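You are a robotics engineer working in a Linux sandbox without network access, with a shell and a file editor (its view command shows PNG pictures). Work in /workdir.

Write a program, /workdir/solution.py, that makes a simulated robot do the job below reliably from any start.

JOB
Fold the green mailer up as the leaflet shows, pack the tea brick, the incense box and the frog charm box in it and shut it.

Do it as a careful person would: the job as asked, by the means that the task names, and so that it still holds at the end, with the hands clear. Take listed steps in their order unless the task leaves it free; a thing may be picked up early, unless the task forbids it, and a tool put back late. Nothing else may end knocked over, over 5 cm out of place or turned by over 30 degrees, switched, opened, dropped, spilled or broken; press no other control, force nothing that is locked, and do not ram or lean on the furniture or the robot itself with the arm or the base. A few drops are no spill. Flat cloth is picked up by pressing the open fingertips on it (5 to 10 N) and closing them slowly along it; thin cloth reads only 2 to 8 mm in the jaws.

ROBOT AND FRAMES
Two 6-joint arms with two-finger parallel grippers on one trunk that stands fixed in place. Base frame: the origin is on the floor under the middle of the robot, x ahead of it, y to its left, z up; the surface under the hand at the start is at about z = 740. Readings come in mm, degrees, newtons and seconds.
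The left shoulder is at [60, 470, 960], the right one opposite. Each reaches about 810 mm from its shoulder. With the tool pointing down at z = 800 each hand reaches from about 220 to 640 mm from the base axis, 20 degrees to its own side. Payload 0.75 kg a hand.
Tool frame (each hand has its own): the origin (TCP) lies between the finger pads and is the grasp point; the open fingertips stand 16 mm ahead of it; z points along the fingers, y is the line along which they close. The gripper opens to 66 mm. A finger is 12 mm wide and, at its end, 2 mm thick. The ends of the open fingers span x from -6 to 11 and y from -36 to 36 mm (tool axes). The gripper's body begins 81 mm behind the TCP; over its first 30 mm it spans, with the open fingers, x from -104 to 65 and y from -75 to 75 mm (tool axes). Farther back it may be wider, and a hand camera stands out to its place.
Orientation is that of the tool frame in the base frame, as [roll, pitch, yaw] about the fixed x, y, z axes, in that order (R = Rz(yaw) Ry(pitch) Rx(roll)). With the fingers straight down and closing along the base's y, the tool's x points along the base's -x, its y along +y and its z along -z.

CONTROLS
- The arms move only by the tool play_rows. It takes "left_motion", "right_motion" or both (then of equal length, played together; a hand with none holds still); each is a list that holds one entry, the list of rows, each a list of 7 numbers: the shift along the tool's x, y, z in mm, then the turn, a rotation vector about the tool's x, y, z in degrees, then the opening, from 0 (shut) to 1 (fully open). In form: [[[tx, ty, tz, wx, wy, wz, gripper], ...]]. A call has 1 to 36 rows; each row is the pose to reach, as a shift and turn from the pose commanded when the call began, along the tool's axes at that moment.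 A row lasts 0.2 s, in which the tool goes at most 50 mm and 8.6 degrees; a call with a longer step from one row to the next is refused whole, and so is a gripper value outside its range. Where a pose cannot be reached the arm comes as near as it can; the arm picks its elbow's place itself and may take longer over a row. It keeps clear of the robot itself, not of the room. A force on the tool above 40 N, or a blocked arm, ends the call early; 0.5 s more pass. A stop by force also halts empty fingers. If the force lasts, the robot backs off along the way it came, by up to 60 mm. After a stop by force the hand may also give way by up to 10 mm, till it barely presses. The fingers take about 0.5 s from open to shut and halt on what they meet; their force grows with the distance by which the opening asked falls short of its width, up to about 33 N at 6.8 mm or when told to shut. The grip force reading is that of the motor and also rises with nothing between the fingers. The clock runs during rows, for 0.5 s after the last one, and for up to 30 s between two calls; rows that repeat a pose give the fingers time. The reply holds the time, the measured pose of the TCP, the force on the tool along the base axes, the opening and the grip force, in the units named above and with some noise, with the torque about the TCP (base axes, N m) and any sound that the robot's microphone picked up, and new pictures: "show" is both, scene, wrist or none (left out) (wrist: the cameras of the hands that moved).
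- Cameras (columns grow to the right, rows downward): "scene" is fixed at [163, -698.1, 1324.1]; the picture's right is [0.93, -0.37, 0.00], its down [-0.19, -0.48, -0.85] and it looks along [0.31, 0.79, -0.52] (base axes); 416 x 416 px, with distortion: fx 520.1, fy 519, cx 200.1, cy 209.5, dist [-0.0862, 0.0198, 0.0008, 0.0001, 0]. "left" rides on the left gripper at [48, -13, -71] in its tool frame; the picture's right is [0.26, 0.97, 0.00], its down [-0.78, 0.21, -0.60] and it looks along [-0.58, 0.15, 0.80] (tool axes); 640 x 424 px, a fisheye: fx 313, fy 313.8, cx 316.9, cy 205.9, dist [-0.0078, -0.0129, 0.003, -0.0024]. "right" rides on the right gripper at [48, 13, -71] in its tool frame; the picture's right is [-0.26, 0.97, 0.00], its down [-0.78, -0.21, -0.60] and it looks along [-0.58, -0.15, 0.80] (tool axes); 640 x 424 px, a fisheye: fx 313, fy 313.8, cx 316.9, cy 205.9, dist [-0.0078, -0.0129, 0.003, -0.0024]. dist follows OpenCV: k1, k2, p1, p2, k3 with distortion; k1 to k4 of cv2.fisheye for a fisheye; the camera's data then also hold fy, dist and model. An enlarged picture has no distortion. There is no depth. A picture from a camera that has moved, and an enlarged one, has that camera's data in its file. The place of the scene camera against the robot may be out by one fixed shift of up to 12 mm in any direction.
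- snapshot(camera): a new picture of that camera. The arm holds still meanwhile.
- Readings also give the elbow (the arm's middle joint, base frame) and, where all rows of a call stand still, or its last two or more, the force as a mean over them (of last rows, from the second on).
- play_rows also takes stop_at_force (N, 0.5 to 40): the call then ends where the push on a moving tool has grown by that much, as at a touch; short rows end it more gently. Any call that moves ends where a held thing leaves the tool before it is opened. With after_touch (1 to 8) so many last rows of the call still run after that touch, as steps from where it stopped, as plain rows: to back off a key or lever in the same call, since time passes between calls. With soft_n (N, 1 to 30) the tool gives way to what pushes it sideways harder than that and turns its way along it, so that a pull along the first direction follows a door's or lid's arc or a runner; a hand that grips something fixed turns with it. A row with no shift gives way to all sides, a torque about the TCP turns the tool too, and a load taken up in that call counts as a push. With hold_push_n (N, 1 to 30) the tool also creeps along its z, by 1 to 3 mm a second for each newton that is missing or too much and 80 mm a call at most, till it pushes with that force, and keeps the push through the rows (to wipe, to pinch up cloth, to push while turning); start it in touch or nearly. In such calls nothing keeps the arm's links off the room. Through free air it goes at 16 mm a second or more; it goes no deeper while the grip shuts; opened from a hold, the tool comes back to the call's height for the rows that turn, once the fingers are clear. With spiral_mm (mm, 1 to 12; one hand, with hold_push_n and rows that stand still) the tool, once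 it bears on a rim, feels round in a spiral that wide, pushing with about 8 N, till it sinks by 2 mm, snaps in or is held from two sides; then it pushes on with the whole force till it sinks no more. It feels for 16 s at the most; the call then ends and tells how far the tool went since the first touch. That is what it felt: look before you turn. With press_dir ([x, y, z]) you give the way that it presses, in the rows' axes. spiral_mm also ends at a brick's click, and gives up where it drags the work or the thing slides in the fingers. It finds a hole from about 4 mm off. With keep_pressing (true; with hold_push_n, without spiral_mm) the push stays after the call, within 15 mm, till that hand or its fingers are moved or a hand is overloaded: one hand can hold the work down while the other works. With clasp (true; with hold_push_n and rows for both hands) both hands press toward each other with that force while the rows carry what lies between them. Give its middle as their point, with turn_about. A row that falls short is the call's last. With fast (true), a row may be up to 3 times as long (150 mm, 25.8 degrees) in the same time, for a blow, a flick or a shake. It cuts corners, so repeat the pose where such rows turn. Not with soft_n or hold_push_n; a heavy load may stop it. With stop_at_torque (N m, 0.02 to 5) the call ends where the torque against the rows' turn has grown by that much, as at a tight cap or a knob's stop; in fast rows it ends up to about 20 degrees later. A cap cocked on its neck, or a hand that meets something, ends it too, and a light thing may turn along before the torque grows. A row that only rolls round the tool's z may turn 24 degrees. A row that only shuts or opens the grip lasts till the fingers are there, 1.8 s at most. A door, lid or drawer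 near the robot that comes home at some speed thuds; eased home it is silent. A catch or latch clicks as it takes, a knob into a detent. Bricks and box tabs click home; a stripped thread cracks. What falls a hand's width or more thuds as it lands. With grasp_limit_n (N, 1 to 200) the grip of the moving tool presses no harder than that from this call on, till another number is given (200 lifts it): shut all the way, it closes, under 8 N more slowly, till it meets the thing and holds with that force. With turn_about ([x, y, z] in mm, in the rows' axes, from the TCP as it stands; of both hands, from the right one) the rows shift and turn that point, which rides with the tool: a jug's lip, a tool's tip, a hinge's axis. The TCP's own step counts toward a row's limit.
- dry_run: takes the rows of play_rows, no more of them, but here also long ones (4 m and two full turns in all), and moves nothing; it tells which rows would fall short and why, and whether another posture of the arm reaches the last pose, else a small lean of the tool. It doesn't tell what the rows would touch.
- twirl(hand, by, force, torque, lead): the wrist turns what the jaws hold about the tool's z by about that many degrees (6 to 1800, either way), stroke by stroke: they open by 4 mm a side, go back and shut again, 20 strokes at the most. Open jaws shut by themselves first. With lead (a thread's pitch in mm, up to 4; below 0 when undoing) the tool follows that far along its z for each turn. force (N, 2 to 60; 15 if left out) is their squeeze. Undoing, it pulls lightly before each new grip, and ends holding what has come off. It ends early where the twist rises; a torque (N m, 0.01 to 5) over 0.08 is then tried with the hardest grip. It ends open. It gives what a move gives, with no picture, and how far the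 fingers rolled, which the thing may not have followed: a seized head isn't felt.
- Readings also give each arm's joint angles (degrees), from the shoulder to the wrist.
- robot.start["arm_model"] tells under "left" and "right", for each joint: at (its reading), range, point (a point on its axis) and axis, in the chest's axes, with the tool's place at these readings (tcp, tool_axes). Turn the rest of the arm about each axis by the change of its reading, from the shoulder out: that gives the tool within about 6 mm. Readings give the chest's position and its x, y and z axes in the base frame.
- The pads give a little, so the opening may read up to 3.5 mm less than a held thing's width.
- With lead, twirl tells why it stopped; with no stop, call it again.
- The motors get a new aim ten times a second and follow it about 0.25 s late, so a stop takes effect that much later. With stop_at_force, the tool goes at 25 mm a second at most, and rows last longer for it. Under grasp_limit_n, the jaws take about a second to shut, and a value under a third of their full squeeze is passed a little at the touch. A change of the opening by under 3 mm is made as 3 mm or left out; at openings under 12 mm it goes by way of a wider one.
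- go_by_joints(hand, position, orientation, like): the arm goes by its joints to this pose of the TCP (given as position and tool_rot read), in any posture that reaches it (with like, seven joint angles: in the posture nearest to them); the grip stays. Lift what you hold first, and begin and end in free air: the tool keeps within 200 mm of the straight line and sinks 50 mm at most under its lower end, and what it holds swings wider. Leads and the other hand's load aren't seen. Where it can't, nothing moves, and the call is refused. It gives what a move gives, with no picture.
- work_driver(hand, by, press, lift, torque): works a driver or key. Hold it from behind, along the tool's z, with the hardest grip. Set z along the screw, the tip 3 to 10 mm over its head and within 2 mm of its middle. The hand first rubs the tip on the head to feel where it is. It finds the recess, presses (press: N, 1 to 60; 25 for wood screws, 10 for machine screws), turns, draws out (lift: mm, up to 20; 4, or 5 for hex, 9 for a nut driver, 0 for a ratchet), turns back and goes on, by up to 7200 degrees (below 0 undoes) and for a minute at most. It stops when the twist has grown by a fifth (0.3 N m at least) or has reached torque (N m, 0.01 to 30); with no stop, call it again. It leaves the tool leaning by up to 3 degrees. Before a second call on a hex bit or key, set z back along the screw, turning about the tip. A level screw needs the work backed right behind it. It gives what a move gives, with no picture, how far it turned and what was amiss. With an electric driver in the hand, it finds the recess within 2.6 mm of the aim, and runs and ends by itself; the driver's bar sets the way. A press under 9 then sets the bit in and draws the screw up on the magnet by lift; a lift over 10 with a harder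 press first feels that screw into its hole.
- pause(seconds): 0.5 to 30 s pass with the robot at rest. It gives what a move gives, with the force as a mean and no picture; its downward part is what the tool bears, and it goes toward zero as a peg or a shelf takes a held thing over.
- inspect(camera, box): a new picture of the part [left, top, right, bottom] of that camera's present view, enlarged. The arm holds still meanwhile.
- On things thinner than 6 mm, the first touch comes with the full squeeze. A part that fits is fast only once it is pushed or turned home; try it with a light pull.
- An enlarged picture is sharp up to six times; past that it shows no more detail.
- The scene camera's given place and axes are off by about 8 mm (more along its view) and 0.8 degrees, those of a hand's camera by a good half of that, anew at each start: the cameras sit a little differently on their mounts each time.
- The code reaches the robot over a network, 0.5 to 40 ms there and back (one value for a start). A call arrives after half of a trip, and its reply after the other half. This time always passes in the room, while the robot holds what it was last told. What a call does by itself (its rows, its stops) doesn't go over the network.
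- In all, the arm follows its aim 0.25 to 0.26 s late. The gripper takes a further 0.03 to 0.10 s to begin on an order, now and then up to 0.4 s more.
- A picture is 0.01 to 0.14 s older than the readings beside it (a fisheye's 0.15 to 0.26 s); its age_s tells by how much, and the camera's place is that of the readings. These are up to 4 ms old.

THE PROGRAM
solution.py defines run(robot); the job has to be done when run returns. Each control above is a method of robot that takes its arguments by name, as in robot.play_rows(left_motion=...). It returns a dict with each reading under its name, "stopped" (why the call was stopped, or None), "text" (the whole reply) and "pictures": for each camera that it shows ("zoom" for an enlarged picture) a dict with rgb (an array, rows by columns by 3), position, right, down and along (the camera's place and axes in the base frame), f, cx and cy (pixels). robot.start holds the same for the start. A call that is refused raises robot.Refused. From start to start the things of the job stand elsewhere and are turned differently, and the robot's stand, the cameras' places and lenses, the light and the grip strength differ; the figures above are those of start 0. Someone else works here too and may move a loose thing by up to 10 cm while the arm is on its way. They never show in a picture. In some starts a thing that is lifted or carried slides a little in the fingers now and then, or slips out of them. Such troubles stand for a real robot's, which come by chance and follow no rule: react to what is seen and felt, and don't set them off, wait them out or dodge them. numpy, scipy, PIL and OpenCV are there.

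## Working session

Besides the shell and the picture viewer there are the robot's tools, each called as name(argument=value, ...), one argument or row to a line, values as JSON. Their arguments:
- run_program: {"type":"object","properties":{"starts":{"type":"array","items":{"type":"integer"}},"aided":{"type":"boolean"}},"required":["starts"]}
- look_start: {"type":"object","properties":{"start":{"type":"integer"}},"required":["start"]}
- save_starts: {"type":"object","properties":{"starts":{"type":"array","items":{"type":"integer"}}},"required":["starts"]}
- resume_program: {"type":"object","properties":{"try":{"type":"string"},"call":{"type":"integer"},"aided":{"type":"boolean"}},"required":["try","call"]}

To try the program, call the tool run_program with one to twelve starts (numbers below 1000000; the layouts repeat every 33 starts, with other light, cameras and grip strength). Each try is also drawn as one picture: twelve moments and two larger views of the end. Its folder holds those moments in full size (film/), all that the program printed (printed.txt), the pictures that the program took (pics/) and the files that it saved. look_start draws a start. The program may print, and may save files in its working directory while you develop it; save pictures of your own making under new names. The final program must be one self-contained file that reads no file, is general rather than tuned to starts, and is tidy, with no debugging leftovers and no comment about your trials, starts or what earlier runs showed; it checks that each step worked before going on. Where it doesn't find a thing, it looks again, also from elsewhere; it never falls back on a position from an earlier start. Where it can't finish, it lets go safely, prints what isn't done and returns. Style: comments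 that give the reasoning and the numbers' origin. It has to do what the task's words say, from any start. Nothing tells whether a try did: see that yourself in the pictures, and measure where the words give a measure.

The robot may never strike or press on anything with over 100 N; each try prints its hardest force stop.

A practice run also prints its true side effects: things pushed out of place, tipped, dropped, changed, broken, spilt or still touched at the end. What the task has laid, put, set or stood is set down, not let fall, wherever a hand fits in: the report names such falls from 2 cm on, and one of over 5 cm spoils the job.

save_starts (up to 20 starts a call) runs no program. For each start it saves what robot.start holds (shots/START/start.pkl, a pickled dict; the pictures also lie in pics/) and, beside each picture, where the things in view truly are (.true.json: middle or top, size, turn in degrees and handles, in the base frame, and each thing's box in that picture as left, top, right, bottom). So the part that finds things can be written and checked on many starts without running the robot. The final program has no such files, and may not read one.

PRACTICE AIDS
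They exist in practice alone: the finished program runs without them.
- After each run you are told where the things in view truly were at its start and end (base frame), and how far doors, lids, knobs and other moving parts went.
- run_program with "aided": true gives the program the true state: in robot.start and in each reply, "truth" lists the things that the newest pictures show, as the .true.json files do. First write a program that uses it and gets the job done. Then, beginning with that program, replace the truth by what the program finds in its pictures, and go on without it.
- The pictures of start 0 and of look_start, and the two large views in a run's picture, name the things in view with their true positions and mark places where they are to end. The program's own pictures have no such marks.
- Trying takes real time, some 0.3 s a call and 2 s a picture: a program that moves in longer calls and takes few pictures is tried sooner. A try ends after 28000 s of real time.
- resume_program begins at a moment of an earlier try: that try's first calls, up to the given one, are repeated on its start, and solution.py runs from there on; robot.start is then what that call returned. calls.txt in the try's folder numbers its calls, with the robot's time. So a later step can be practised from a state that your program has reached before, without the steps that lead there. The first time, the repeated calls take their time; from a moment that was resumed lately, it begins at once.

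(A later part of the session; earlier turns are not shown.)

```bash
cd /workdir/src; cat h_shut.py i_pack.py y_hooks.py z_dev.py dry.py t3.py t4.py t5.py; ls /workdir
```

```text
    # -- The lid

    def fold_tuck(self, top):
        """Pinches the tuck flap from the side and rolls it over. A mere push would bend the lid's crease instead."""
        arm = self.own
        self.hands_off()
        self.locate()
        first, rest = self.fold('tuck'), set_after(top)

        def stroke(look, slant):
            def at(angle, grip=0.):
                pose = Pose((TUCK + 33, 46, CARD / 2), rz(-slant) @ upright(look, 0, 90), grip)
                return self.riding('tuck', pose, {'tuck': angle})
            enter, leave = at(first, .5), at(rest, .5)
            return ([enter.moved(-55 * enter.axes[:, 2]), enter, at(first), at(first)], [at(a) for a in steps(first, top, 5)],
                    [*(at(a) for a in steps(top, rest, 8)), leave, leave, leave.moved(-55 * leave.axes[:, 2])])
        options = {(look, 0, slant): stroke(look, slant) for look in (0, 180) for slant in (10, 20, 30)}
        enter, roll, leave = options[self.choose(arm, {k: sum(parts, []) for k, parts in options.items()}, ['tuck'])]
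        tuck = [self.shaped({'tuck': a}).cloud([name for name in PANELS if name != 'tuck']) for a in (60, 90, top)]
        self.hold_front(np.vstack([self.sweep(arm, enter + roll + leave), *tuck]), 22, 18)
        self.locate()
        self.approach(arm, enter + roll + leave)
        self.go(arm, *enter, speed=10)
        self.peek('pinched')
        for k in range(0, len(roll), 7):
            self.go(arm, *roll[k:k + 7])
            self.peek('roll')
        self.go(arm, *leave, speed=10)
        self.expect({'tuck': rest})
        self.let_go(self.other)
        self.report_view('rest')

    def fold_wing(self, top):
        """One finger takes the wing round till it nearly lies on the lid, while the other backs the lid."""
        arm, wing = self.own, ('wing', 1)
        self.hands_off()
        self.locate()
        first = self.fold(wing) - 15

        def stroke(look, lean):
            poses = []
            for angle in [first, *steps(first, top, 6)]:
                point = self.spot(wing, vec(LID + 52, WING + np.interp(angle, (40, 120), (46, 36)), -.5), {wing: angle})
                behind = self.spot('lid', vec(LID + 52, 0, -np.interp(angle, (90, 130), (12, .5))))[0]
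                axes = rz(np.interp(angle, (0, 80), (-25, 0))) @ upright(look, 0, lean)
                poses.append(finger_at(point, axes, X, np.clip((behind - point[0]) / 66, 0, 1)))
            leave = poses[:-int((top - 65) / 6):-2]
            return [poses[0].moved(-50 * poses[0].axes[:, 2]), *poses], leave + [leave[-1].moved(vec(0, 45, 30))]
        options = {(look, 0, lean): stroke(look, lean) for look in (90, -90) for lean in (50, 60, 70)}
        push, leave = options[self.choose(arm, {k: a + b for k, (a, b) in options.items()}, ['lid', wing])]
        self.hold_front(self.sweep(arm, push + leave), 26, 18)
        self.locate()
        self.approach(arm, push + leave)
        for k in (slice(0, 8), slice(8, 12), slice(12, 22), slice(22, None)):
            self.go(arm, *push[k], speed=10)
            self.peek('wing')
        self.go(arm, *leave)
        self.expect({wing: set_after(top)})
        self.let_go(self.other)
        self.report_view('rest')

    def shut(self):
        """One finger bends the tuck flap in while the other pushes the lid down."""
        arm = self.own
        self.hands_off()
        self.locate()
        lid, first = self.fold('lid'), self.fold('tuck') - 15

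        def stroke(look, aside, y):
            def wedge(lid, tuck):
                shape, lean = {'lid': lid, 'tuck': tuck}, np.interp(lid, (0, 50, 72), (0, -18, -25))
                point = self.spot('tuck', vec(TUCK + np.interp(lid, (50, 72), (34, 22)), y, -.5), shape)
                normal, on_lid = self.placed('lid', shape)[0][:, 2], self.spot('lid', vec(TUCK, y, -.5), shape)
                gap = (on_lid - point) @ normal / (ry(lean)[:, 0] @ normal) + np.interp(tuck, (60, 100), (15, 0))
                push = -UP * np.interp(tuck, (first + 15, first + 40), (0, 2.5))
                return finger_at(point, ry(lean) @ upright(look, 0, aside), X, np.clip(gap / 66, 0, 1), push)
            poses = [wedge(lid, tuck) for tuck in [first, *steps(first, 118, 6)]]
            poses += [wedge(angle, np.interp(angle, (50, 72), (118, 106))) for angle in steps(lid, 72, 3)]
            last = poses[-1]
            on_lid = self.placed('lid', {'lid': 72})
            point = on_lid[0].T @ (last.at + last.axes[:, 1] * np.sign(last.axes[0, 1]) * 33 * last.grip - on_lid[1])
            press = [finger_at(self.spot('lid', point, {'lid': angle}), ry(np.interp(angle, (72, 78), (-25, 3))) @ upright(look, 0, aside),
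                               -X, np.interp(angle, (72, 75, 80), (last.grip, last.grip + .05, 1)), -5 * UP) for angle in steps(72, 90, 1.5)]
            return [poses[0].moved(-50 * poses[0].axes[:, 2]), *poses], press
        options = {(look, 0, aside, y): stroke(look, aside, y) for look in (90, -90) for aside in (10, 20, 30) for y in (-30, -10)}
        carry, press = options[self.choose(arm, {k: a + b for k, (a, b) in options.items()}, ['lid', 'tuck', 'front'])]
        self.pin([(10, -85, 70)], carry + press, [{'lid': a, 'tuck': 115} for a in (30, 60, 90)], 26)
        self.locate()
        self.approach(arm, carry + press)
        for k in range(0, len(carry), 6):
            self.go(arm, *carry[k:k + 6], speed=10)
            self.peek(k)
        self.report_view('entered')
        for k in range(0, len(press), 4):
            self.go(arm, *press[k:k + 4], speed=8)
            self.peek('down')
        for force in (12, 20):
            self.go(arm, *[press[-1].moved(push=-force * UP)] * 2)
            self.peek(force)
        self.expect({'lid': 90, 'tuck': 90})
        self.hands_off()
        self.report_view('shut')

    # -- The three small boxes

    LEAN = 13  # of the hand in the mailer: its camera then misses the lid, and its fingers the front wall, by 5 mm

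    def holding(self, at, yaw, lean=LEAN, grip=0.):
        """The hand on an item whose underside's middle is `at`. It holds it 4 mm behind the middle, 5 mm up."""
        return Pose(at + rz(yaw) @ vec(4, 0, 5), rz(yaw) @ upright(180, -lean), grip)

    def local(self, item):
        return self.frame.T @ (item.at - self.mailer.origin), item.yaw - self.mailer.yaw

    def clearance(self, arm, poses, cloud):
        """The least room in a stroke: at the joints, and from the deck, the table and the cloud."""
        room, rows = self.rehearse(arm, poses)
        for q, grip, _ in rows or []:
            points = hand_points(*arm.pose(q), grip)
            room = min(room, deck_distance(points) + 5, points[-len(BODY_POINTS):, 2].min() - TABLE,
                       hand_distance(*arm.pose(q), grip, cloud) + 14)
        return room

    def carries(self, item, to, yaws, leans):
        """The best way to take the item to a place, at one of the yaws: room, arm, and poses from above the item
        to above the place. It is carried low, so that it cannot fall far."""
        at, yaw = self.local(item)
        cloud = np.vstack([self.mailer.cloud(), *(points for name, points in self.things.items() if name != item.name)])
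        cloud = cloud[cloud[:, 2] > TABLE + 8]
        best, low = (0, None, None), 24 * UP
        for arm, lean, first in itertools.product(self.arms.values(), leans, (yaw, yaw + 180)):
            grasp = self.holding(at, first, lean, (item.size[1] + 20) / 66)
            enter = [grasp.moved(80 * UP), grasp]
            room = min(self.clearance(arm, enter, cloud), 30) - abs(lean - self.LEAN) / 6
            if room <= max(best[0], 15):
                continue
            for last, order in itertools.product(yaws, (1, 3, 1 / 3)):
                for spin in sorted((wrap(last - first), wrap(last - first + 180) - 180 * np.sign(wrap(last - first))), key=abs):
                    way = [self.holding(at + k * (to - at) + low, first + k ** order * spin, lean, item.size[1] / 66)
                           for k in np.linspace(0, 1, 13 + int(abs(spin) / 8))]
                    score = min(room, self.clearance(arm, enter + way, cloud)) - abs(spin) / 90
                    if score > best[0]:
                        best = (score, arm, enter + way)
        return best

    def pick(self, item, to, yaws, leans):
        """Takes the item up and carries it to just above a place; returns the arm that holds it."""
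        for _ in range(4):
            room, arm, poses = self.carries(item, to, yaws, leans)
            self.report('carry', item.name, arm and arm.name, room)
            if room < 13:
                raise Trouble(f'the {item.name} is out of reach')
            self.approach(arm, poses)
            was = item.at, item.yaw
            self.look_at(item, arm)
            if norm(item.at - was[0]) < 2 and abs(wrap(2 * (item.yaw - was[1]))) < 6:
                break
        grasp = poses[1]
        self.go(arm, grasp.moved(20 * UP))
        self.go(arm, grasp, speed=5)
        self.go(arm, *[grasp.moved(grip=0)] * 6, grasp_limit_n=8)
        self.peek_arm(arm, 'gripped')
        del self.things[item.name]
        self.go(arm, *(pose.moved(grip=0) for pose in poses[2:]), slips=False)
        self.peek_arm(arm, 'carried')
        return arm

    def release(self, arm, item, spare):
        pose = self.aim(arm).moved(grip=(arm.gap + spare) / 66)
        self.go(arm, pose, pose, grasp_limit_n=200)
        self.go(arm, pose.moved(20 * UP), pose.moved(85 * UP), speed=8)

    def pack(self, item, y, pusher):
        """Sets the item down in the mailer. The fingers are 27 mm thick at the rim, so they can set a thing down
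        only near the middle; opening jaws then push it to its side, which leaves a 56 mm gap for the last one."""
        self.hands_off()
        self.face(1)
        side = 1 if self.local(item)[0][1] > 0 else -1
        arm = self.pick(item, vec(-15, 290 * side, 0), [0], [self.LEAN])
        self.locate()
        place = self.holding(vec(4, y, CARD + (0 if pusher else 3)), 0)
        self.go(arm, self.holding(vec(-15, 170 * side, 40), 0), self.holding(vec(-15, 150 * side, 82), 0),
                self.holding(vec(-5, y, 82), 0), self.holding(vec(4, y, 80), 0), slips=False)
        self.peek_arm(arm, 'over')
        self.go(arm, place.moved(22 * UP), speed=10, slips=False)
        self.go(arm, place, speed=4)
        self.peek_arm(arm, 'down')
        self.release(arm, item, 5 if pusher else 3.5)
        self.peek_arm(arm, 'left')
        if pusher:
            tips = self.holding(vec(4, pusher, CARD + 4), 0)
            self.go(arm, tips.moved(25 * UP))
            self.go(arm, tips, *(self.holding(vec(4, pusher + k * (-5 - pusher), CARD + 4), 0, grip=k * 45 / 66)
                                 for k in np.linspace(0, 1, 9)), speed=5)
            self.peek_arm(arm, 'pushed')
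            last = self.aim(arm).moved(grip=.55)
            self.go(arm, last, last.moved(20 * UP), last.moved(85 * UP), speed=8)
        self.stand_back(arm)
        self.report_view('packed')

    def mark(self, tag):
        pass

    def peek(self, tag):
        pass

    def report(self, *words):
        pass

    def report_view(self, tag):
        pass

    def locate(self):
        pass


import pickle, time, traceback
from PIL import Image
np.set_printoptions(precision=1, suppress=True, linewidth=200)
TRUE={'front wall':'front','back wall':'back','lid':'lid','tuck flap':'tuck'}
for _w,_s in(('left',1),('right',-1)):
    for _a,_b in(('front ear','front ear'),('back ear','back ear'),('lid wing','wing'),('outer wall','side'),('wall top','top'),('inner wall','inner')): TRUE[f'{_w} {_a}']=(_b,_s)
def short(k): return k if isinstance(k,str) else ''.join(w[0] for w in k[0].split()).upper()+'-+'[k[1]>0]
class Dev(Job):
    def __init__(s,robot):
        super().__init__(robot); s.log=[]; s.T={}; s.n=0; s.k=0; s.off=np.zeros(3)
        s.scene={k:v for k,v in robot.start.get('pictures',{}).get('scene',{}).items() if k!='rgb'}
        if 'STATE' in globals():
            st=min(map(pickle.loads,STATE),key=lambda st:sum(norm(a.q-st['arms'][k]['q']) for k,a in s.arms.items()))
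            for k,a in s.arms.items(): a.__dict__.update(st['arms'][k])
            s.__dict__.update(st['rest']); s.mailer=Mailer(*st['mailer']); s.face(s.side)
            for i,v in zip(s.items,st.get('items',[])): i.at,i.yaw=v
        s.note(robot.start,'start')
    def mark(s,name):
        m=s.mailer
        st={'arms':{k:a.__dict__ for k,a in s.arms.items()},'mailer':(m.x,m.y,m.yaw,m.folds),'rest':{k:v for k,v in s.__dict__.items() if k not in('robot','arms','own','other','mailer','log','items')},'items':[(i.at,i.yaw) for i in s.items]}
        pickle.dump(st,open(f'state_{name}.pkl','wb')); open('marks.txt','a').write(f'{name} {s.n}\n')
    def note(s,r,control):
        for t in r.get('truth') or []: s.T[t['name'].replace('green mailer ','')]=dict(t,n=s.n)
        m=s.mailer
        s.log.append(dict(r,control=control,n=s.n,side=s.side,mailer=m and (m.x,m.y,m.yaw,dict(m.folds)),arm={k:dict(q=a.q,goal=a.goal,gap=a.gap,errors=a.errors,grip=a.grip,sent=a.sent,push=a.push) for k,a in s.arms.items()}))
    def call(s,control,**kw):
        r=super().call(control,**kw); s.n+=1; s.note(r,control)
        odd=[l for l in r['text'].split('\n') if not l.startswith(('left_','right_','chest','time')) and 'joints allow' not in l and l.strip()]
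        if odd and control=='play_rows': print('!',s.n,str(odd)[:250])
        return r
    def true_place(s):
        t=s.T['green mailer']; A=[(0,0)]; B=[t['centre'][:2]]
        for n,xy in(('front wall',(-50.5,0)),('back wall',(50.5,0)),('left outer wall',(0,88.3)),('right outer wall',(0,-88.3))):
            if n in s.T and s.T[n]['n']==t['n']: A.append(xy); B.append(s.T[n]['pivot'][:2])
        A=np.array(A,float);B=np.array(B,float)
        return least_squares(lambda x:np.r_[(A@rz(x[2])[:2,:2].T+x[:2]-B).ravel(),wrap(x[2]-t['yaw']-90)],[*B[0],wrap(t['yaw']+90)]).x
    def true_folds(s,age=99999): return {k:s.T[n]['now'] for n,k in TRUE.items() if n in s.T and s.T[n]['n']>=s.n-age}
    def tie(s):
        p=s.true_place(); m=s.mailer; d=m.yaw-p[2]; s.off=np.r_[vec(m.x,m.y)-rz(d)[:2,:2]@p[:2],d]
    def cheat(s):
        s.show(); p=s.true_place(); xy=rz(s.off[2])[:2,:2]@p[:2]+s.off[:2]; s.mailer=Mailer(*xy,p[2]+s.off[2],{**s.mailer.folds,**s.true_folds(1)})
    def show(s,tag='',at=(40,0,40),mm=230,cams=()):
        P=s.mailer.origin+s.frame@vec(*at); sc=s.scene; uv=project(sc,P)[0]; r=mm*sc['f']/norm(P-sc['position'])
        out=s.call('inspect',camera='scene',box=[int(x) for x in(max(0,uv[0]-r),max(0,uv[1]-r),min(416,uv[0]+r),min(416,uv[1]+r))])
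        if not tag: return
        s.k+=1; Image.fromarray(out['pictures']['zoom']['rgb']).save(f'v{s.k:02d}_{tag}.png')
        for a in cams: Image.fromarray(s.photo(a)[2]['rgb']).save(f'v{s.k:02d}_{tag}_{a.name}.png')
        if not s.T: print(tag); return
        t=s.T['green mailer']; miss=lambda a:','.join('%.0f'%x for x in s.where(a).at-s.aim(a).at)
        print(tag,f'own {miss(s.own)} oth {miss(s.other)} m',*['%.0f'%x for x in(*s.true_place(),t['tilt'])],'|',s.changes())
    def peek(s,tag=''):
        s.show(); t=s.T['green mailer']; F=s.frame.T; a=s.own; o=s.other; p=s.true_place()
        f=lambda v,k=0:' '.join(f'%.{k}f'%x for x in v)
        print(tag,'at',f(s.where(a).at,1),'miss',f(s.where(a).at-s.aim(a).at,1),'F',f(F@a.force),'gap',a.gap,s.log[-2].get(a.name+'_finger_force'),'| oF',f(F@o.force),'| m',f((*p,t['tilt']),1),s.changes())
    def true_item(s,item):
        t=s.T[item.name]; item.at=np.r_[rz(s.off[2])[:2,:2]@t['centre'][:2]+s.off[:2],t['foot_top_z'][0]]; item.yaw=t['yaw']+s.off[2]; s.things[item.name]=item.cloud()
    def look_at(s,item,arm): s.photo(arm); s.true_item(item)
    def peek_arm(s,a,tag):
        s.photo(a); p=s.true_place(); f=lambda v,k=0:' '.join(f'%.{k}f'%x for x in v)
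        its=[f"{i.name[:3]} {f(rz(-p[2])@(vec(*t['centre'])-vec(*p[:2],TABLE)))} {wrap(2*(t['yaw']-p[2]))/2:.0f}/{t['tilt']}" for i in s.items for t in[s.T[i.name]] if t['n']==s.n]
        print(tag,'at',f(s.where(a).at,1),'miss',f(s.where(a).at-s.aim(a).at,1),'F',f(s.frame.T@a.force),'gap',a.gap,s.log[-2].get(a.name+'_finger_force'),'| m',f(p,1),*its)
    def changes(s):
        seen=s.__dict__.setdefault('seen',{}); new={k:v for k,v in s.true_folds(1).items() if abs(v-seen.get(k,0))>.7}; seen.update(new)
        return ' '.join(f'{short(k)}={v:.1f}' for k,v in new.items())
    def report(s,*w): print('  ',*[round(x,1) if isinstance(x,float) else x for x in w])
    def report_view(s,tag): s.show(tag)
    def locate(s): s.cheat()
    def save(s):
        pickle.dump(s.log,open('log.pkl','wb'))
def run(robot):
    b=Dev(robot)
    try: trial(b)
    except Exception as e:
        print('FAIL',b.n,repr(e)[:200],[f'{f.name}:{f.lineno}' for f in traceback.extract_tb(e.__traceback__)][1:7])
        if b.mailer: b.show('ERR')
    finally: b.save()
def zoom(s,arm,P,mm,tag):
    pic=s.photo(arm)[2]; cam=arm.camera(pic,arm.q); B=s.mailer.origin+s.frame@vec(*P); uv=project(cam,B)[0]; r=mm*cam['f']/norm(B-cam['position'])
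    out=s.call('inspect',camera=arm.name,box=[int(x) for x in(max(0,uv[0]-r),max(0,uv[1]-r),min(640,uv[0]+r),min(424,uv[1]+r))])
    s.k+=1; Image.fromarray(out['pictures']['zoom']['rgb']).save(f'v{s.k:02d}_{tag}.png')
Dev.zoom=zoom
# dry.py trial.py : runs a trial without the robot, printing margins per move
import pickle,glob,sys,time,os
open('/workdir/tmp/all.py','w').write(''.join(open(f).read() for f in sorted(glob.glob('/workdir/src/[a-y]_*.py'))+['/workdir/src/z_dev.py','/workdir/src/lib.py']+sys.argv[1:2]))
exec(compile(open('/workdir/tmp/all.py').read(),'/workdir/tmp/all.py','exec'))
class Fake: start=pickle.load(open('/workdir/shots/14/start.pkl','rb'))
class Dry(Dev):
    def __init__(s):
        super().__init__(Fake); s.mailer=Mailer(*eval(os.environ.get("M","350,0,-45"))); s.acc={}
        for a in s.arms.values(): a.goal=a.q=a.sent=s.PARK.copy()
    def call(s,c,**k):
        for a in s.arms.values(): a.q=a.goal.copy()
        return {'stopped':None,'text':''}
    def by_joints(s,a,q): a.goal=a.q=a.sent=q.copy()
    def play(s,tr,**o):
        for a,rows in tr.items():
            o=s.arms[-a.sign]; O=hand_points(*o.pose(o.goal),o.grip); C=s.standing()
            for q,g,_ in rows:
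                p,R=a.pose(q); P=hand_points(p,R,g)
                v=[a.ease(q),deck_distance(P),hand_distance(p,R,g,O) if len(tr)==1 else 60,P[-len(BODY_POINTS):,2].min()-TABLE]
                s.acc[a.name]=np.minimum(s.acc.get(a.name,[999]*4),v)
        super().play(tr)
    def show(s,tag='',**k):
        if tag: print(f'{tag:10s}',*[f"{h} ease/deck/hand/table {v.round().astype(int)}" for h,v in s.acc.items()]); s.acc={}
    def cheat(s): pass
    def peek(s,t): pass
    def mark(s,n): pass
    def peek_arm(s,a,t): s.show(t)
    def look_at(s,i,a): pass
    def true_item(s,i):
        t=pickle.load(open('/workdir/tmp/lay.pkl','rb'))[int(os.environ.get('L',22))][i.name]; i.at,i.yaw=vec(*t['centre'][:2],TABLE),t['yaw']; s.things[i.name]=i.cloud()
    def tie(s): pass
    def survey(s): pass
    def report(s,*w): w[0] in("pin","look","poke","choose","carry") and print("  ",*w)
t=time.time(); trial(Dry()); print('cpu %.0f'%(time.time()-t))
def trial(b):
    dry=hasattr(b,'acc')
    if dry: b.expect({'back':60,'front':20,'tuck':15})
    b.face(-1); b.locate(); b.raise_back(); b.mark('back'); b.raise_front(); b.mark('front')
    for k in range(3):
        b.locate()
        if abs(b.mailer.yaw)<3 and abs(b.mailer.x-385)<8: break
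        b.slide(385,0,0)
    b.mark('square')
    for s in(1,-1):
        b.face(s); b.fold_ear('back',170); b.fold_ear('front',170)
    if dry: b.expect({'back':64,'front':64})
    b.mark('ears'); b.locate(); b.stand_back_wall(); b.mark('stood')
    for s in(1,-1):
        b.face(s); b.scoop(INNERF,70,[(12,10),(0,-20)],9); b.make_side(); b.mark(f'side{s}')
def trial(b):
  arm=b.own
  for lx in(12,6,0,-6,-12,-18,-24,-30):
    row=[]
    for lean in range(60,-1,-6):
      side=min(110-lean,90)
      p=finger_at(b.spot(('side',1),vec(0,SIDE+56,-1),{('side',1):side}),turn(lx*Y)@upright(180,0,lean),-Y)
      Q=arm.postures(*b.to_base(p)); row.append(' '.join('%d/%d/%d:%d'%(q[3],q[4],q[5],arm.ease(q)) for q in Q))
    print(lx,' | '.join(row))
  print(arm.limits)
def trial(b):
    if hasattr(b,'acc'):
        b.expect({'front':90,'back':90,'tuck':7})
        for s in(1,-1): b.expect({('front ear',s):90,('back ear',s):90,('side',s):90,('top',s):90,('inner',s):90})
    for i in b.items: b.true_item(i)
    for i,y,p in zip(b.items,(18,-23,-5),(-16,8,None)): b.pack(i,y,p)
    b.peek_arm(b.arms[-1],'all'); b.mark('packed')
    b.face(1); b.fold_tuck(112); b.mark('tuck')
    for s in(1,-1): b.face(s); b.fold_wing(171); b.mark(f'wing{s}')
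    b.face(1); b.shut(); b.mark('shut')
__pycache__
dev
pics
runs
shots
solution.py
src
start0
tmp
```

```bash
cd /workdir; cat tmp/view.py; cat src/lib.py | head -20; ls runs | tail -5; ls runs/080*/ | head -40; grep -h pin runs/067*22*/printed.txt | head -5; python3 -c "
import pickle
L=pickle.load(open('tmp/lay.pkl','rb'))
print(L[22].keys()); print(L[22]['tea brick'])"
```

```text
import json,glob,pickle,numpy as np
exec(''.join(open(f).read() for f in sorted(glob.glob('/workdir/src/[a-e]_*.py'))))
st=pickle.load(open('/workdir/shots/14/start.pkl','rb')); A=Arm(st,'left'); pic=st['pictures']['left']; q0=A.q.copy()
def cam(q):
    (p0,R0),(p,R)=A.chain(q0)[:2],A.chain(q)[:2]; C=R@R0.T
    return dict(pic,position=p+C@(pic['position']-p0),**{k:C@pic[k] for k in('right','down','along')})
box={'front':90,'back':90}
stages=[Mailer(350,0,45),Mailer(350,0,-45),Mailer(350,0,45,{'back':70}),Mailer(385,0,0,box),Mailer(385,0,0,{**box,**{(k,s):90 for s in(1,-1) for k in('front ear','back ear')}})]
C=np.vstack([m.cloud()[::9] for m in stages])
def view(q,grip=1):
    c=cam(q); uv=project(c,C); mask=np.zeros((424,640),np.uint8)
    p,R=A.chain(q)[:2]
    for s in(1,-1):
        F=((FINGER_POINTS+33*grip*Y)*[1,s,1])@R.T+p; F=F[((F-c['position'])@c['along'])>5]
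        cv2.fillConvexPoly(mask,cv2.convexHull(np.int32(project(c,F))),1)
    ok=(np.hypot(*(uv-(317,206)).T)<335)&(sample(mask.astype(np.float32),uv,1.)<.5)&(uv[:,1]>4)
    return ok.mean(),c,uv,mask
if __name__=='__main__':
  rng=np.random.default_rng(0)
  for goal in((300,200,1070),(340,260,1050),(290,80,1080),(430,200,1070)):
    def cost(q):
        if A.ease(q)<30: return 1e3
        f,c,uv,_=view(q); P=hand_points(*A.chain(q)[:2],1)
        return 300*(1-f)+norm(c['position']-goal)/3+max(0,goal[1]-110-P[:,1].min())+max(0,930-P[:,2].min())+max(0,P[:,0].max()-560)+(q[4]<0)*20+abs(q[3])/6
    res=[]
    for t in range(10):
        qs=rng.uniform([10,-40,50,-120,-90,-170],[80,50,150,120,110,170],(150,6)); q=min(qs,key=cost); c=cost(q)
        for k in range(900):
            q2=q+rng.normal(size=6)*rng.choice([.7,2,6]); c2=cost(q2)
            if c2<c: q,c=q2,c2
        res.append((c,q))
    print(goal)
    for c,q in sorted(res,key=lambda r:r[0])[:4]:
        f,cm,uv,_=view(q); p,R=A.chain(q)[:2]; P=hand_points(p,R,1); print('  %.0f'%c,q.round(),'%.2f'%f,cm['position'].round(),'tcp',p.round(),'z',R[:,2].round(1),'min',P.min(0).round(),uv.min(0).round(),uv.max(0).round())
def other_pts(b,arm): o=b.arms[-arm.sign]; return hand_points(*o.pose(o.goal),o.grip)
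def hold_front(b,avoid,y=-55):
    arm=b.other; first=b.fold('front')
    def stroke(look,aside):
        def at(a,grip=0,depth=24): return b.riding('front',Pose((-117.8+depth,y,1.5),ry(-90)@upright(look,0,aside)),{'front':a}).moved(grip=grip)
        return [at(first,.5,-40),at(first,.5),at(first),at(first)],[at(a) for a in steps(first,91,3)]
    o={(l,a):stroke(l,a) for l in(90,-90) for a in(0,-12,-24,-36)}
    enter,pull=o[b.choose(arm,{k:sum(v,[]) for k,v in o.items()},['front',('front ear',-1),('back ear',-1)],avoid)]
    b.approach(arm,enter+pull); b.go(arm,*enter,speed=10); b.go(arm,*pull,*[pull[-1].moved(push=-10*UP)]*2,speed=4); b.expect({'front':91}); b.peek('front held')
def let_go(b,arm,grip=.5,back=70):
    p=b.aim(arm).moved(push=NONE); b.go(arm,p,p,*[p.moved(grip=grip)]*3,p.moved(-back*p.axes[:,2],grip=grip),speed=10)
def hold_back(b,avoid):
    arm,ear=b.other,('back ear',-1); first,splay=b.fold('back'),b.fold(ear)
    def stroke(look,lean):
        poses=[]
        for angle in [first,*steps(first,92,4)]:
            shape={'back':angle,ear:splay}; across=b.placed(ear,shape)[0][:,2]; down=turn(lean*Y)@-UP; down=down-across*(down@across); down,across=down/norm(down),across*look
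            poses.append(Pose(b.spot(ear,vec(WALL+25,-EAR-38,CARD/2),shape),np.c_[np.cross(across,down),across,down]))
        return [poses[0].moved(-70*poses[0].axes[:,2],grip=.5),poses[0].moved(grip=.5),poses[0],poses[0]],poses
    o={(l,a):stroke(l,a) for l in(1,-1) for a in(-36,-30,-22,-15)}
076_start22
077_start22
078_start22
079_start22
080_start22
calls.txt
film
film.png
log.pkl
marks.txt
pics
printed.txt
solution.py
state_packed.pkl
state_shut.pkl
state_tuck.pkl
state_wing-1.pkl
state_wing1.pkl
v28_packed.png
v29_packed.png
v30_packed.png
v31_rest.png
v32_rest.png
v33_rest.png
v34_entered.png
v35_shut.png
   pin [  10. -152.    3.] [ 0.2  0.4 -0.9]
   pin [  0. -40.   3.] [ 0.1  0.2 -1. ]
   pin [   0. -125.    3.] [-0.  0. -1.]
   pin [  0. -40.   3.] [-0.  0. -1.]
   pin [   0. -125.    3.] [-0.1  0.2 -1. ]
dict_keys(['green mailer', 'tea brick', 'green mailer inside', 'incense box', 'frog charm box', 'green mailer left back ear', 'green mailer left outer wall', 'green mailer left wall top', 'green mailer left inner wall', 'green mailer left lid wing', 'green mailer back wall', 'green mailer left front ear', 'green mailer lid', 'green mailer front wall', 'green mailer right inner wall', 'green mailer tuck flap'])
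{'name': 'tea brick', 'centre': [444.0, 275.0, 748.0], 'size': [75.0, 46.0, 17.0], 'yaw': 142.0, 'tilt': 0, 'foot_top_z': [740.0, 757.0], 'box': [381, 111, 465, 189]}
```

```bash
cd /workdir; cat > tmp/view2.py <<'E'
import sys; sys.path.insert(0,'/workdir/tmp')
import view as V
from view import *
V.C=np.array([(x,y,750) for x in range(280,650,20) for y in range(60,450,20)],float)
rng=np.random.default_rng(0)
for goal in((400,240,1060),(450,250,1050),(360,260,1080)):
    def cost(q):
        if A.ease(q)<30: return 1e3
        f,c,uv,_=view(q); P=hand_points(*A.chain(q)[:2],1)
        return 300*(1-f)+norm(c['position']-goal)/3+max(0,goal[1]-130-P[:,1].min())+max(0,930-P[:,2].min())+max(0,P[:,0].max()-600)+(q[4]<0)*20+abs(q[3])/6
    res=[]
    for t in range(6):
        qs=rng.uniform([10,-40,50,-120,-90,-170],[80,50,150,120,110,170],(150,6)); q=min(qs,key=cost); c=cost(q)
        for k in range(700):
            q2=q+rng.normal(size=6)*rng.choice([.7,2,6]); c2=cost(q2)
            if c2<c: q,c=q2,c2
        res.append((c,q))
    print(goal)
    for c,q in sorted(res,key=lambda r:r[0])[:3]:
        f,cm,uv,_=view(q); p,R=A.chain(q)[:2]; P=hand_points(p,R,1); print('  %.0f'%c,q.round(),'%.2f'%f,cm['position'].round(),'tcp',p.round(),'z',R[:,2].round(1),'min',P.min(0).round(),P.max(0).round(),uv.min(0).round(),uv.max(0).round())
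for q in[(14,5,120,66,67,18),(38,7,91,19,81,-16),(20,20,91,53,75,55)]:
    q=vec(*q); f,cm,uv,_=view(q); p,R=A.chain(q)[:2]; P=hand_points(p,R,1); print(q,f,cm['position'].round(),p.round(),R[:,2].round(1),P.min(0).round(),P.max(0).round())
E
time python3 tmp/view2.py
```

```text
(400, 240, 1060)
  64 [ 35.  19.  63.   6. 107.  26.] 0.91 [ 355.  207. 1151.] tcp [ 392.  211. 1072.] z [-0.2  0.  -1. ] min [ 340.  128. 1055.] [ 534.  294. 1304.] [198.   5.] [486. 262.]
  68 [  48.    4.   84.  -26.   80. -147.] 0.93 [ 417.  203. 1177.] tcp [ 405.  216. 1092.] z [ 0.5  0.1 -0.9] min [ 238.  119. 1069.] [ 432.  290. 1314.] [205.   6.] [466. 256.]
  89 [ 23.  20.  47.  34.  90. 120.] 0.99 [ 480.  179. 1277.] tcp [ 475.  169. 1191.] z [ 0.1 -0.7 -0.8] min [ 387.  153. 1176.] [ 549.  344. 1387.] [179. 142.] [416. 386.]
(450, 250, 1050)
  69 [ 36. -16. 108.   5.  54. 124.] 0.96 [ 344.  216. 1170.] tcp [ 366.  233. 1087.] z [ 0.4 -0.4 -0.8] min [ 241.  199. 1060.] [ 410.  393. 1301.] [197.  20.] [492. 330.]
  77 [  42.   13.   85.  -24.   82. -103.] 0.82 [ 442.  259. 1101.] tcp [ 430.  246. 1015.] z [ 0.3  0.3 -0.9] min [288. 133. 997.] [ 477.  304. 1241.] [126. -66.] [527. 332.]
  81 [ 30.  10.  64.  -4.  87. 159.] 0.93 [ 482.  228. 1224.] tcp [ 465.  249. 1141.] z [ 0.3 -0.1 -0.9] min [ 338.  183. 1120.] [ 519.  367. 1372.] [187. -30.] [500. 276.]
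(360, 260, 1080)
  46 [ 42. -26. 120.  -4.  51. 129.] 0.97 [ 289.  231. 1154.] tcp [ 319.  252. 1075.] z [ 0.5 -0.4 -0.8] min [ 180.  217. 1045.] [ 358.  409. 1286.] [205.   6.] [483. 306.]
  50 [ 30.  17.  74.   6. 101.  11.] 0.87 [ 368.  256. 1111.] tcp [ 400.  254. 1030.] z [-0.2  0.  -1. ] min [ 351.  168. 1013.] [ 546.  337. 1263.] [152.   5.] [468. 287.]
  60 [ 41.  -6.  87.  -3.  73. 133.] 0.98 [ 361.  179. 1217.] tcp [ 375.  207. 1135.] z [ 0.4 -0.3 -0.9] min [ 263.  162. 1109.] [ 423.  356. 1360.] [205.   4.] [481. 290.]
[ 14.   5. 120.  66.  67.  18.] 0.5736842105263158 [ 341.  261. 1051.] [361. 222. 976.] [-0.1 -0.8 -0.5] [293. 191. 942.] [ 476.  438. 1134.]
[ 38.   7.  91.  19.  81. -16.] 0.6894736842105263 [ 306.  223. 1086.] [ 334.  175. 1020.] [-0.2 -0.3 -0.9] [268.  97. 993.] [ 449.  277. 1250.]
[20. 20. 91. 53. 75. 55.] 0.5131578947368421 [ 428.  196. 1071.] [426. 173. 987.] [-0.2 -0.7 -0.6] [362. 141. 957.] [ 535.  371. 1163.]
real	0m6.419s
user	0m6.430s
sys	0m0.092s
```

```bash
cd /workdir/src; python3 - <<'E'
def sub(f,a,b,n=1):
    s=open(f).read(); assert s.count(a)>=1,(f,a); open(f,'w').write(s.replace(a,b) if n==0 else s.replace(a,b,n))
sub('c_card.py','if name not in without])','if name not in without] + [np.zeros((0, 3))])')
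E
time python3 dry.py t1.py | tail -n +20
```

```text
      ease/deck/hand/table/leaf/low y left [  31   62   50   72  131 -158] right [  32  155   50   50   48 -152]
# sliding the blank into place 1 1 [1] t 112.1
# lifting the front wall -1 0 [0] t 112.1
     choose (90, 0) 32.0
     pin [22. 35.  3.] [-0.5  0.3 -0.8]
     press [ 0.  0. 26.]
     press [0. 0. 8.]
      ease/deck/hand/table/leaf/low y left [  34  110   41   30  133 -117] right [  33   25   30   77  200 -154]
# lifting the front wall -1 1 [1] t 163.9
# raising the back wall 1 0 [0, 0, 0] t 163.9
     choose (-90, 0) 31.5
TROUBLE Trouble('no place to hold the blank') ['<lambda>:1639', 'scoop:1050', 'pin:989']
      ease/deck/hand/table/leaf/low y left [  34  110   50   30  133 -117]
# raising the back wall 1 0 [1, 0, 0] t 178.3
     choose (-90, 0) 31.5
TROUBLE Trouble('no place to hold the blank') ['<lambda>:1639', 'scoop:1050', 'pin:989']
# raising the back wall 1 0 [2, 0, 0] t 178.3
     choose (-90, 0) 31.5
TROUBLE Trouble('no place to hold the blank') ['<lambda>:1639', 'scoop:1050', 'pin:989']
# raising the back wall 1 0 [3, 0, 0] t 178.3
     choose (-90, 0) 31.5
TROUBLE Trouble('no place to hold the blank') ['<lambda>:1639', 'scoop:1050', 'pin:989']
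# raising the back wall 1 0 [4, 0, 0] t 178.3
TROUBLE Trouble('raising the back wall') ['trial:1795', 'raise_walls:1638', 'achieve:1600']
layout 22 FAIL cpu 3 sim 178 calls 57
real	0m3.298s
user	0m3.432s
sys	0m0.060s
```

```bash
cd /workdir; grep -hE "choose|pin " runs/048*22*/printed.txt runs/067*22*/printed.txt | head -20; grep -n -A12 "def trial" runs/048*22*/solution.py | tail -14;  grep -n -A22 "def trial" runs/067*22*/solution.py | tail -22
```

```text
   pin (22, 35) [-0.5  0.3 -0.8]
   pin (150, -10) [ 0.7 -0.  -0.7]
   pin (0, -145) [ 0.3  0.6 -0.7]
   pin (0, -145) [ 0.3  0.6 -0.7]
   pin (0, -145) [ 0.3  0.5 -0.8]
   choose (-90, 24) 10.7
   choose (90, -24) 17.1
   pin [  10. -152.    3.] [ 0.2  0.4 -0.9]
   choose (180, 0, (55, 55), (-25, 0, 22)) 14.6
   pin [  0. -40.   3.] [ 0.1  0.2 -1. ]
   choose (210, 0, (40, 25), (0, 15, 35)) 26.4
   pin [   0. -125.    3.] [-0.  0. -1.]
   choose (300, 0, (55, 55), (-25, 0, 22)) 16.9
   pin [  0. -40.   3.] [-0.  0. -1.]
   choose (210, 0, (40, 25), (0, 15, 35)) 26.3
   pin [   0. -125.    3.] [-0.1  0.2 -1. ]
   choose (210, 0) 28.0
   pin [  0. -40.   3.] [ 0.2 -0.  -1. ]
   choose (90, 0) 32.0
   pin [  0. -20.   3.] [ 0.2 -0.1 -1. ]
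1111:def trial(b):
1112-    b.face(1)
1113-    b.scoop(FRONT,45,[(22,35)],10); b.face(-1)
1114-    b.scoop(TUCKF,50,[(150,-10),(170,0)],10); b.mark('scooped')
1115-    b.locate(); b.lift_back(120); b.mark('lifted'); b.locate()
1116-    b.raise_back(163); b.mark('back')
1117-    b.raise_front(163); b.mark('front')
1426:def trial(b):
1427-    dry=hasattr(b,'acc')
1428-    if dry: b.expect({'back':60,'front':20,'tuck':15})
1429-    b.face(-1); b.locate(); b.raise_back(); b.mark('back'); b.raise_front(); b.mark('front')
1430-    for k in range(3):
1431-        b.locate()
1432-        if abs(b.mailer.yaw)<3 and abs(b.mailer.x-385)<8: break
1433-        b.slide(385,0,0)
1434-    b.mark('square')
1435-    for s in(1,-1):
1436-        b.face(s); b.fold_ear('back',170); b.fold_ear('front',170)
1437-    if dry: b.expect({'back':64,'front':64})
1438-    b.mark('ears'); b.locate(); b.stand_back_wall(); b.mark('stood')
1439-    for s in(1,-1):
1440-        b.face(s); b.scoop(INNERF,70,[(12,10),(0,-20)],9); b.make_side(); b.mark(f'side{s}')
```

```bash
cd /workdir/src; cat > t2.py <<'E'
def trial(b):
    b.expect({'front':20}); b.face(1 if b.mailer.yaw>0 else -1)
    flap=TUCK_FLAP; way=flap.way; top=50
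    rise=lambda a: b.rim(flap,a,1.5)-b.rim(flap,0,1.5)
    beside=vec(*flap.edge,0)+7*way; path=[60*UP,NONE,rise(25),rise(50),rise(50)+40*UP]
    for st in STANCES:
        stroke=[finger_at(beside+s,flap.tool(st,10),-way) for s in path]
        c=b.clearance(b.own,stroke,b.standing())
        if c<15: print(st,c); continue
        hand=b.sweep(b.own,stroke); out=[]
        for pt in[(150,-10),(140,-10),(130,-20),(130,10),(150,20),(170,30),(130,40)]:
            F=b.free_poses(b.other,[pt],hand,b.standing()); out.append(len(F))
        print(st,round(c),round(b.rehearse(b.own,stroke)[0]),out)
E
M=350,0,-45 python3 dry.py t2.py; M=350,0,45 python3 dry.py t2.py
```

```text
(90, 0) 28 28 [0, 8, 24, 18, 0, 0, 4]
(90, 12) 33 33 [0, 9, 24, 20, 0, 0, 4]
(90, -12) 22 22 [0, 7, 22, 17, 0, 0, 4]
(90, 24) 30 30 [1, 9, 26, 20, 0, 0, 5]
(90, -24) 0
(-90, 0) 32 32 [0, 8, 24, 17, 0, 0, 4]
(-90, 12) 39 39 [0, 9, 24, 19, 0, 0, 4]
(-90, -12) 19 19 [0, 7, 21, 18, 0, 0, 4]
(-90, 24) 31 31 [0, 9, 25, 20, 0, 0, 4]
(-90, -24) 0
layout 22 ok cpu 4 sim 0 calls 0
(90, 0) 28 28 [0, 8, 24, 18, 0, 0, 4]
(90, 12) 33 33 [0, 9, 24, 20, 0, 0, 4]
(90, -12) 22 22 [0, 7, 22, 17, 0, 0, 4]
(90, 24) 30 30 [1, 9, 26, 20, 0, 0, 5]
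(90, -24) 0
(-90, 0) 32 32 [0, 8, 24, 17, 0, 0, 4]
(-90, 12) 39 39 [0, 9, 24, 19, 0, 0, 4]
(-90, -12) 19 19 [0, 7, 21, 18, 0, 0, 4]
(-90, 24) 31 31 [0, 9, 25, 20, 0, 0, 4]
(-90, -24) 0
layout 22 ok cpu 4 sim 0 calls 0
```

```bash
cd /workdir/src; cat > t2.py <<'E'
def trial(b):
  rec=[]
  def rep(*w):
      if w[0]=='choose': rec.append('%d(%d,%d)'%(w[2]+abs(w[1][1])/5,*w[1][:2]))
      if w[0]=='pin': rec.append('p%d'%w[1][0])
  b.report=rep
  for M in eval(os.environ['MS']):
    rec.clear(); b.mailer=Mailer(*M)
    for a in b.arms.values(): a.goal=a.q=a.sent=b.PARK.copy(); a.push=NONE
    on_lid,on_side=[(160,-10),(150,-10),(140,-10)],[(0,-145),(0,-152)]
    def alt(): b.face(1); b.expect({'front':20}); b.push_alt=1; b.raise_front()
    for f,step in((1,lambda:b.scoop(FRONT_FLAP,45,[(22,35)],10)),(-1,lambda:b.scoop(TUCK_FLAP,50,on_lid,10)),(-1,lambda:b.lift_by(TUCK_FLAP,'back',120,[on_lid,on_side],-12)),(-1,b.raise_back),(-1,b.raise_front),(1,alt)):
        b.face(f); rec.append('|')
        try: step()
        except Trouble as e: rec.append('X'+str(e)[:8])
    print(M,*rec,flush=True)
E
(MS="[(x,y,a) for x in(340,355) for y in(0,20,40) for a in(-45,)]" python3 dry.py t2.py > ../tmp/o1.txt &  MS="[(x,y,a) for x in(350,) for y in(0,20,40) for a in(-37,-55)]" python3 dry.py t2.py > ../tmp/o2.txt; wait); cat ../tmp/o1.txt ../tmp/o2.txt
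```

```text
(340, 0, -45) | 31(-90,0) p22 | 32(-90,0) p150 | 29(-90,0) p140 p0 | 20(-90,12) p0 | 25(90,-24) | 5(90,0) Xno place
(340, 20, -45) | 29(-90,0) p22 | 31(-90,0) p150 | 32(-90,12) p140 p0 | 18(-90,12) p0 | 19(90,-24) | 5(90,0) Xno place
(340, 40, -45) | 32(-90,12) p22 | 32(-90,12) p160 | 32(-90,12) p140 p0 | 20(-90,24) p0 | 0(90,0) Xthe righ | 5(90,0) Xno place
(355, 0, -45) | 32(90,0) p22 | 30(-90,0) p150 | 32(-90,12) p140 p0 | 20(-90,24) p0 | 23(90,-24) | 18(-90,-24) Xno place
(355, 20, -45) | 30(90,0) p22 | 32(-90,12) p150 | 32(-90,12) p140 p0 | 20(-90,24) p0 | 17(90,-24) p10 | 18(-90,-24) Xno place
(355, 40, -45) | 32(-90,12) p22 | 32(-90,12) p160 | 30(-90,12) p140 p0 | 20(-90,24) p0 | 0(90,0) Xthe righ | 19(-90,-24) Xno place
layout 22 ok cpu 39 sim 1417 calls 461
(350, 0, -37) | 32(-90,0) p22 | 32(90,12) p150 | 26(-90,24) p0 | 16(-90,24) p0 | 20(90,-24) p10 | 5(90,0) Xno place
(350, 0, -55) | 32(90,0) p22 | 32(-90,0) Xno place | 32(-90,12) Xno place | 0(0,0) Xthe righ | 16(90,-24) p10 | 26(-90,-24) p10
(350, 20, -37) | 30(90,0) p22 | 30(90,12) p160 | 26(-90,24) p160 p0 | 0(0,0) Xthe righ | 20(90,-24) | 5(90,0) p10
(350, 20, -55) | 31(-90,0) p22 | 32(-90,0) p150 | 31(-90,12) p140 p0 | 25(-90,12) p0 | 0(90,0) Xthe righ | 26(-90,-24) Xno place
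(350, 40, -37) | 28(90,0) p22 | 32(90,24) p160 | 26(-90,24) p160 p0 | 0(0,0) Xthe righ | 17(90,-24) | 5(90,0) p10
(350, 40, -55) | 32(90,-12) p22 | 32(-90,0) p150 | 23(-90,24) p150 p0 | 24(-45,12) p0 | 0(90,0) Xthe righ | 26(-90,-24) Xno place
layout 22 ok cpu 33 sim 1291 calls 420
```

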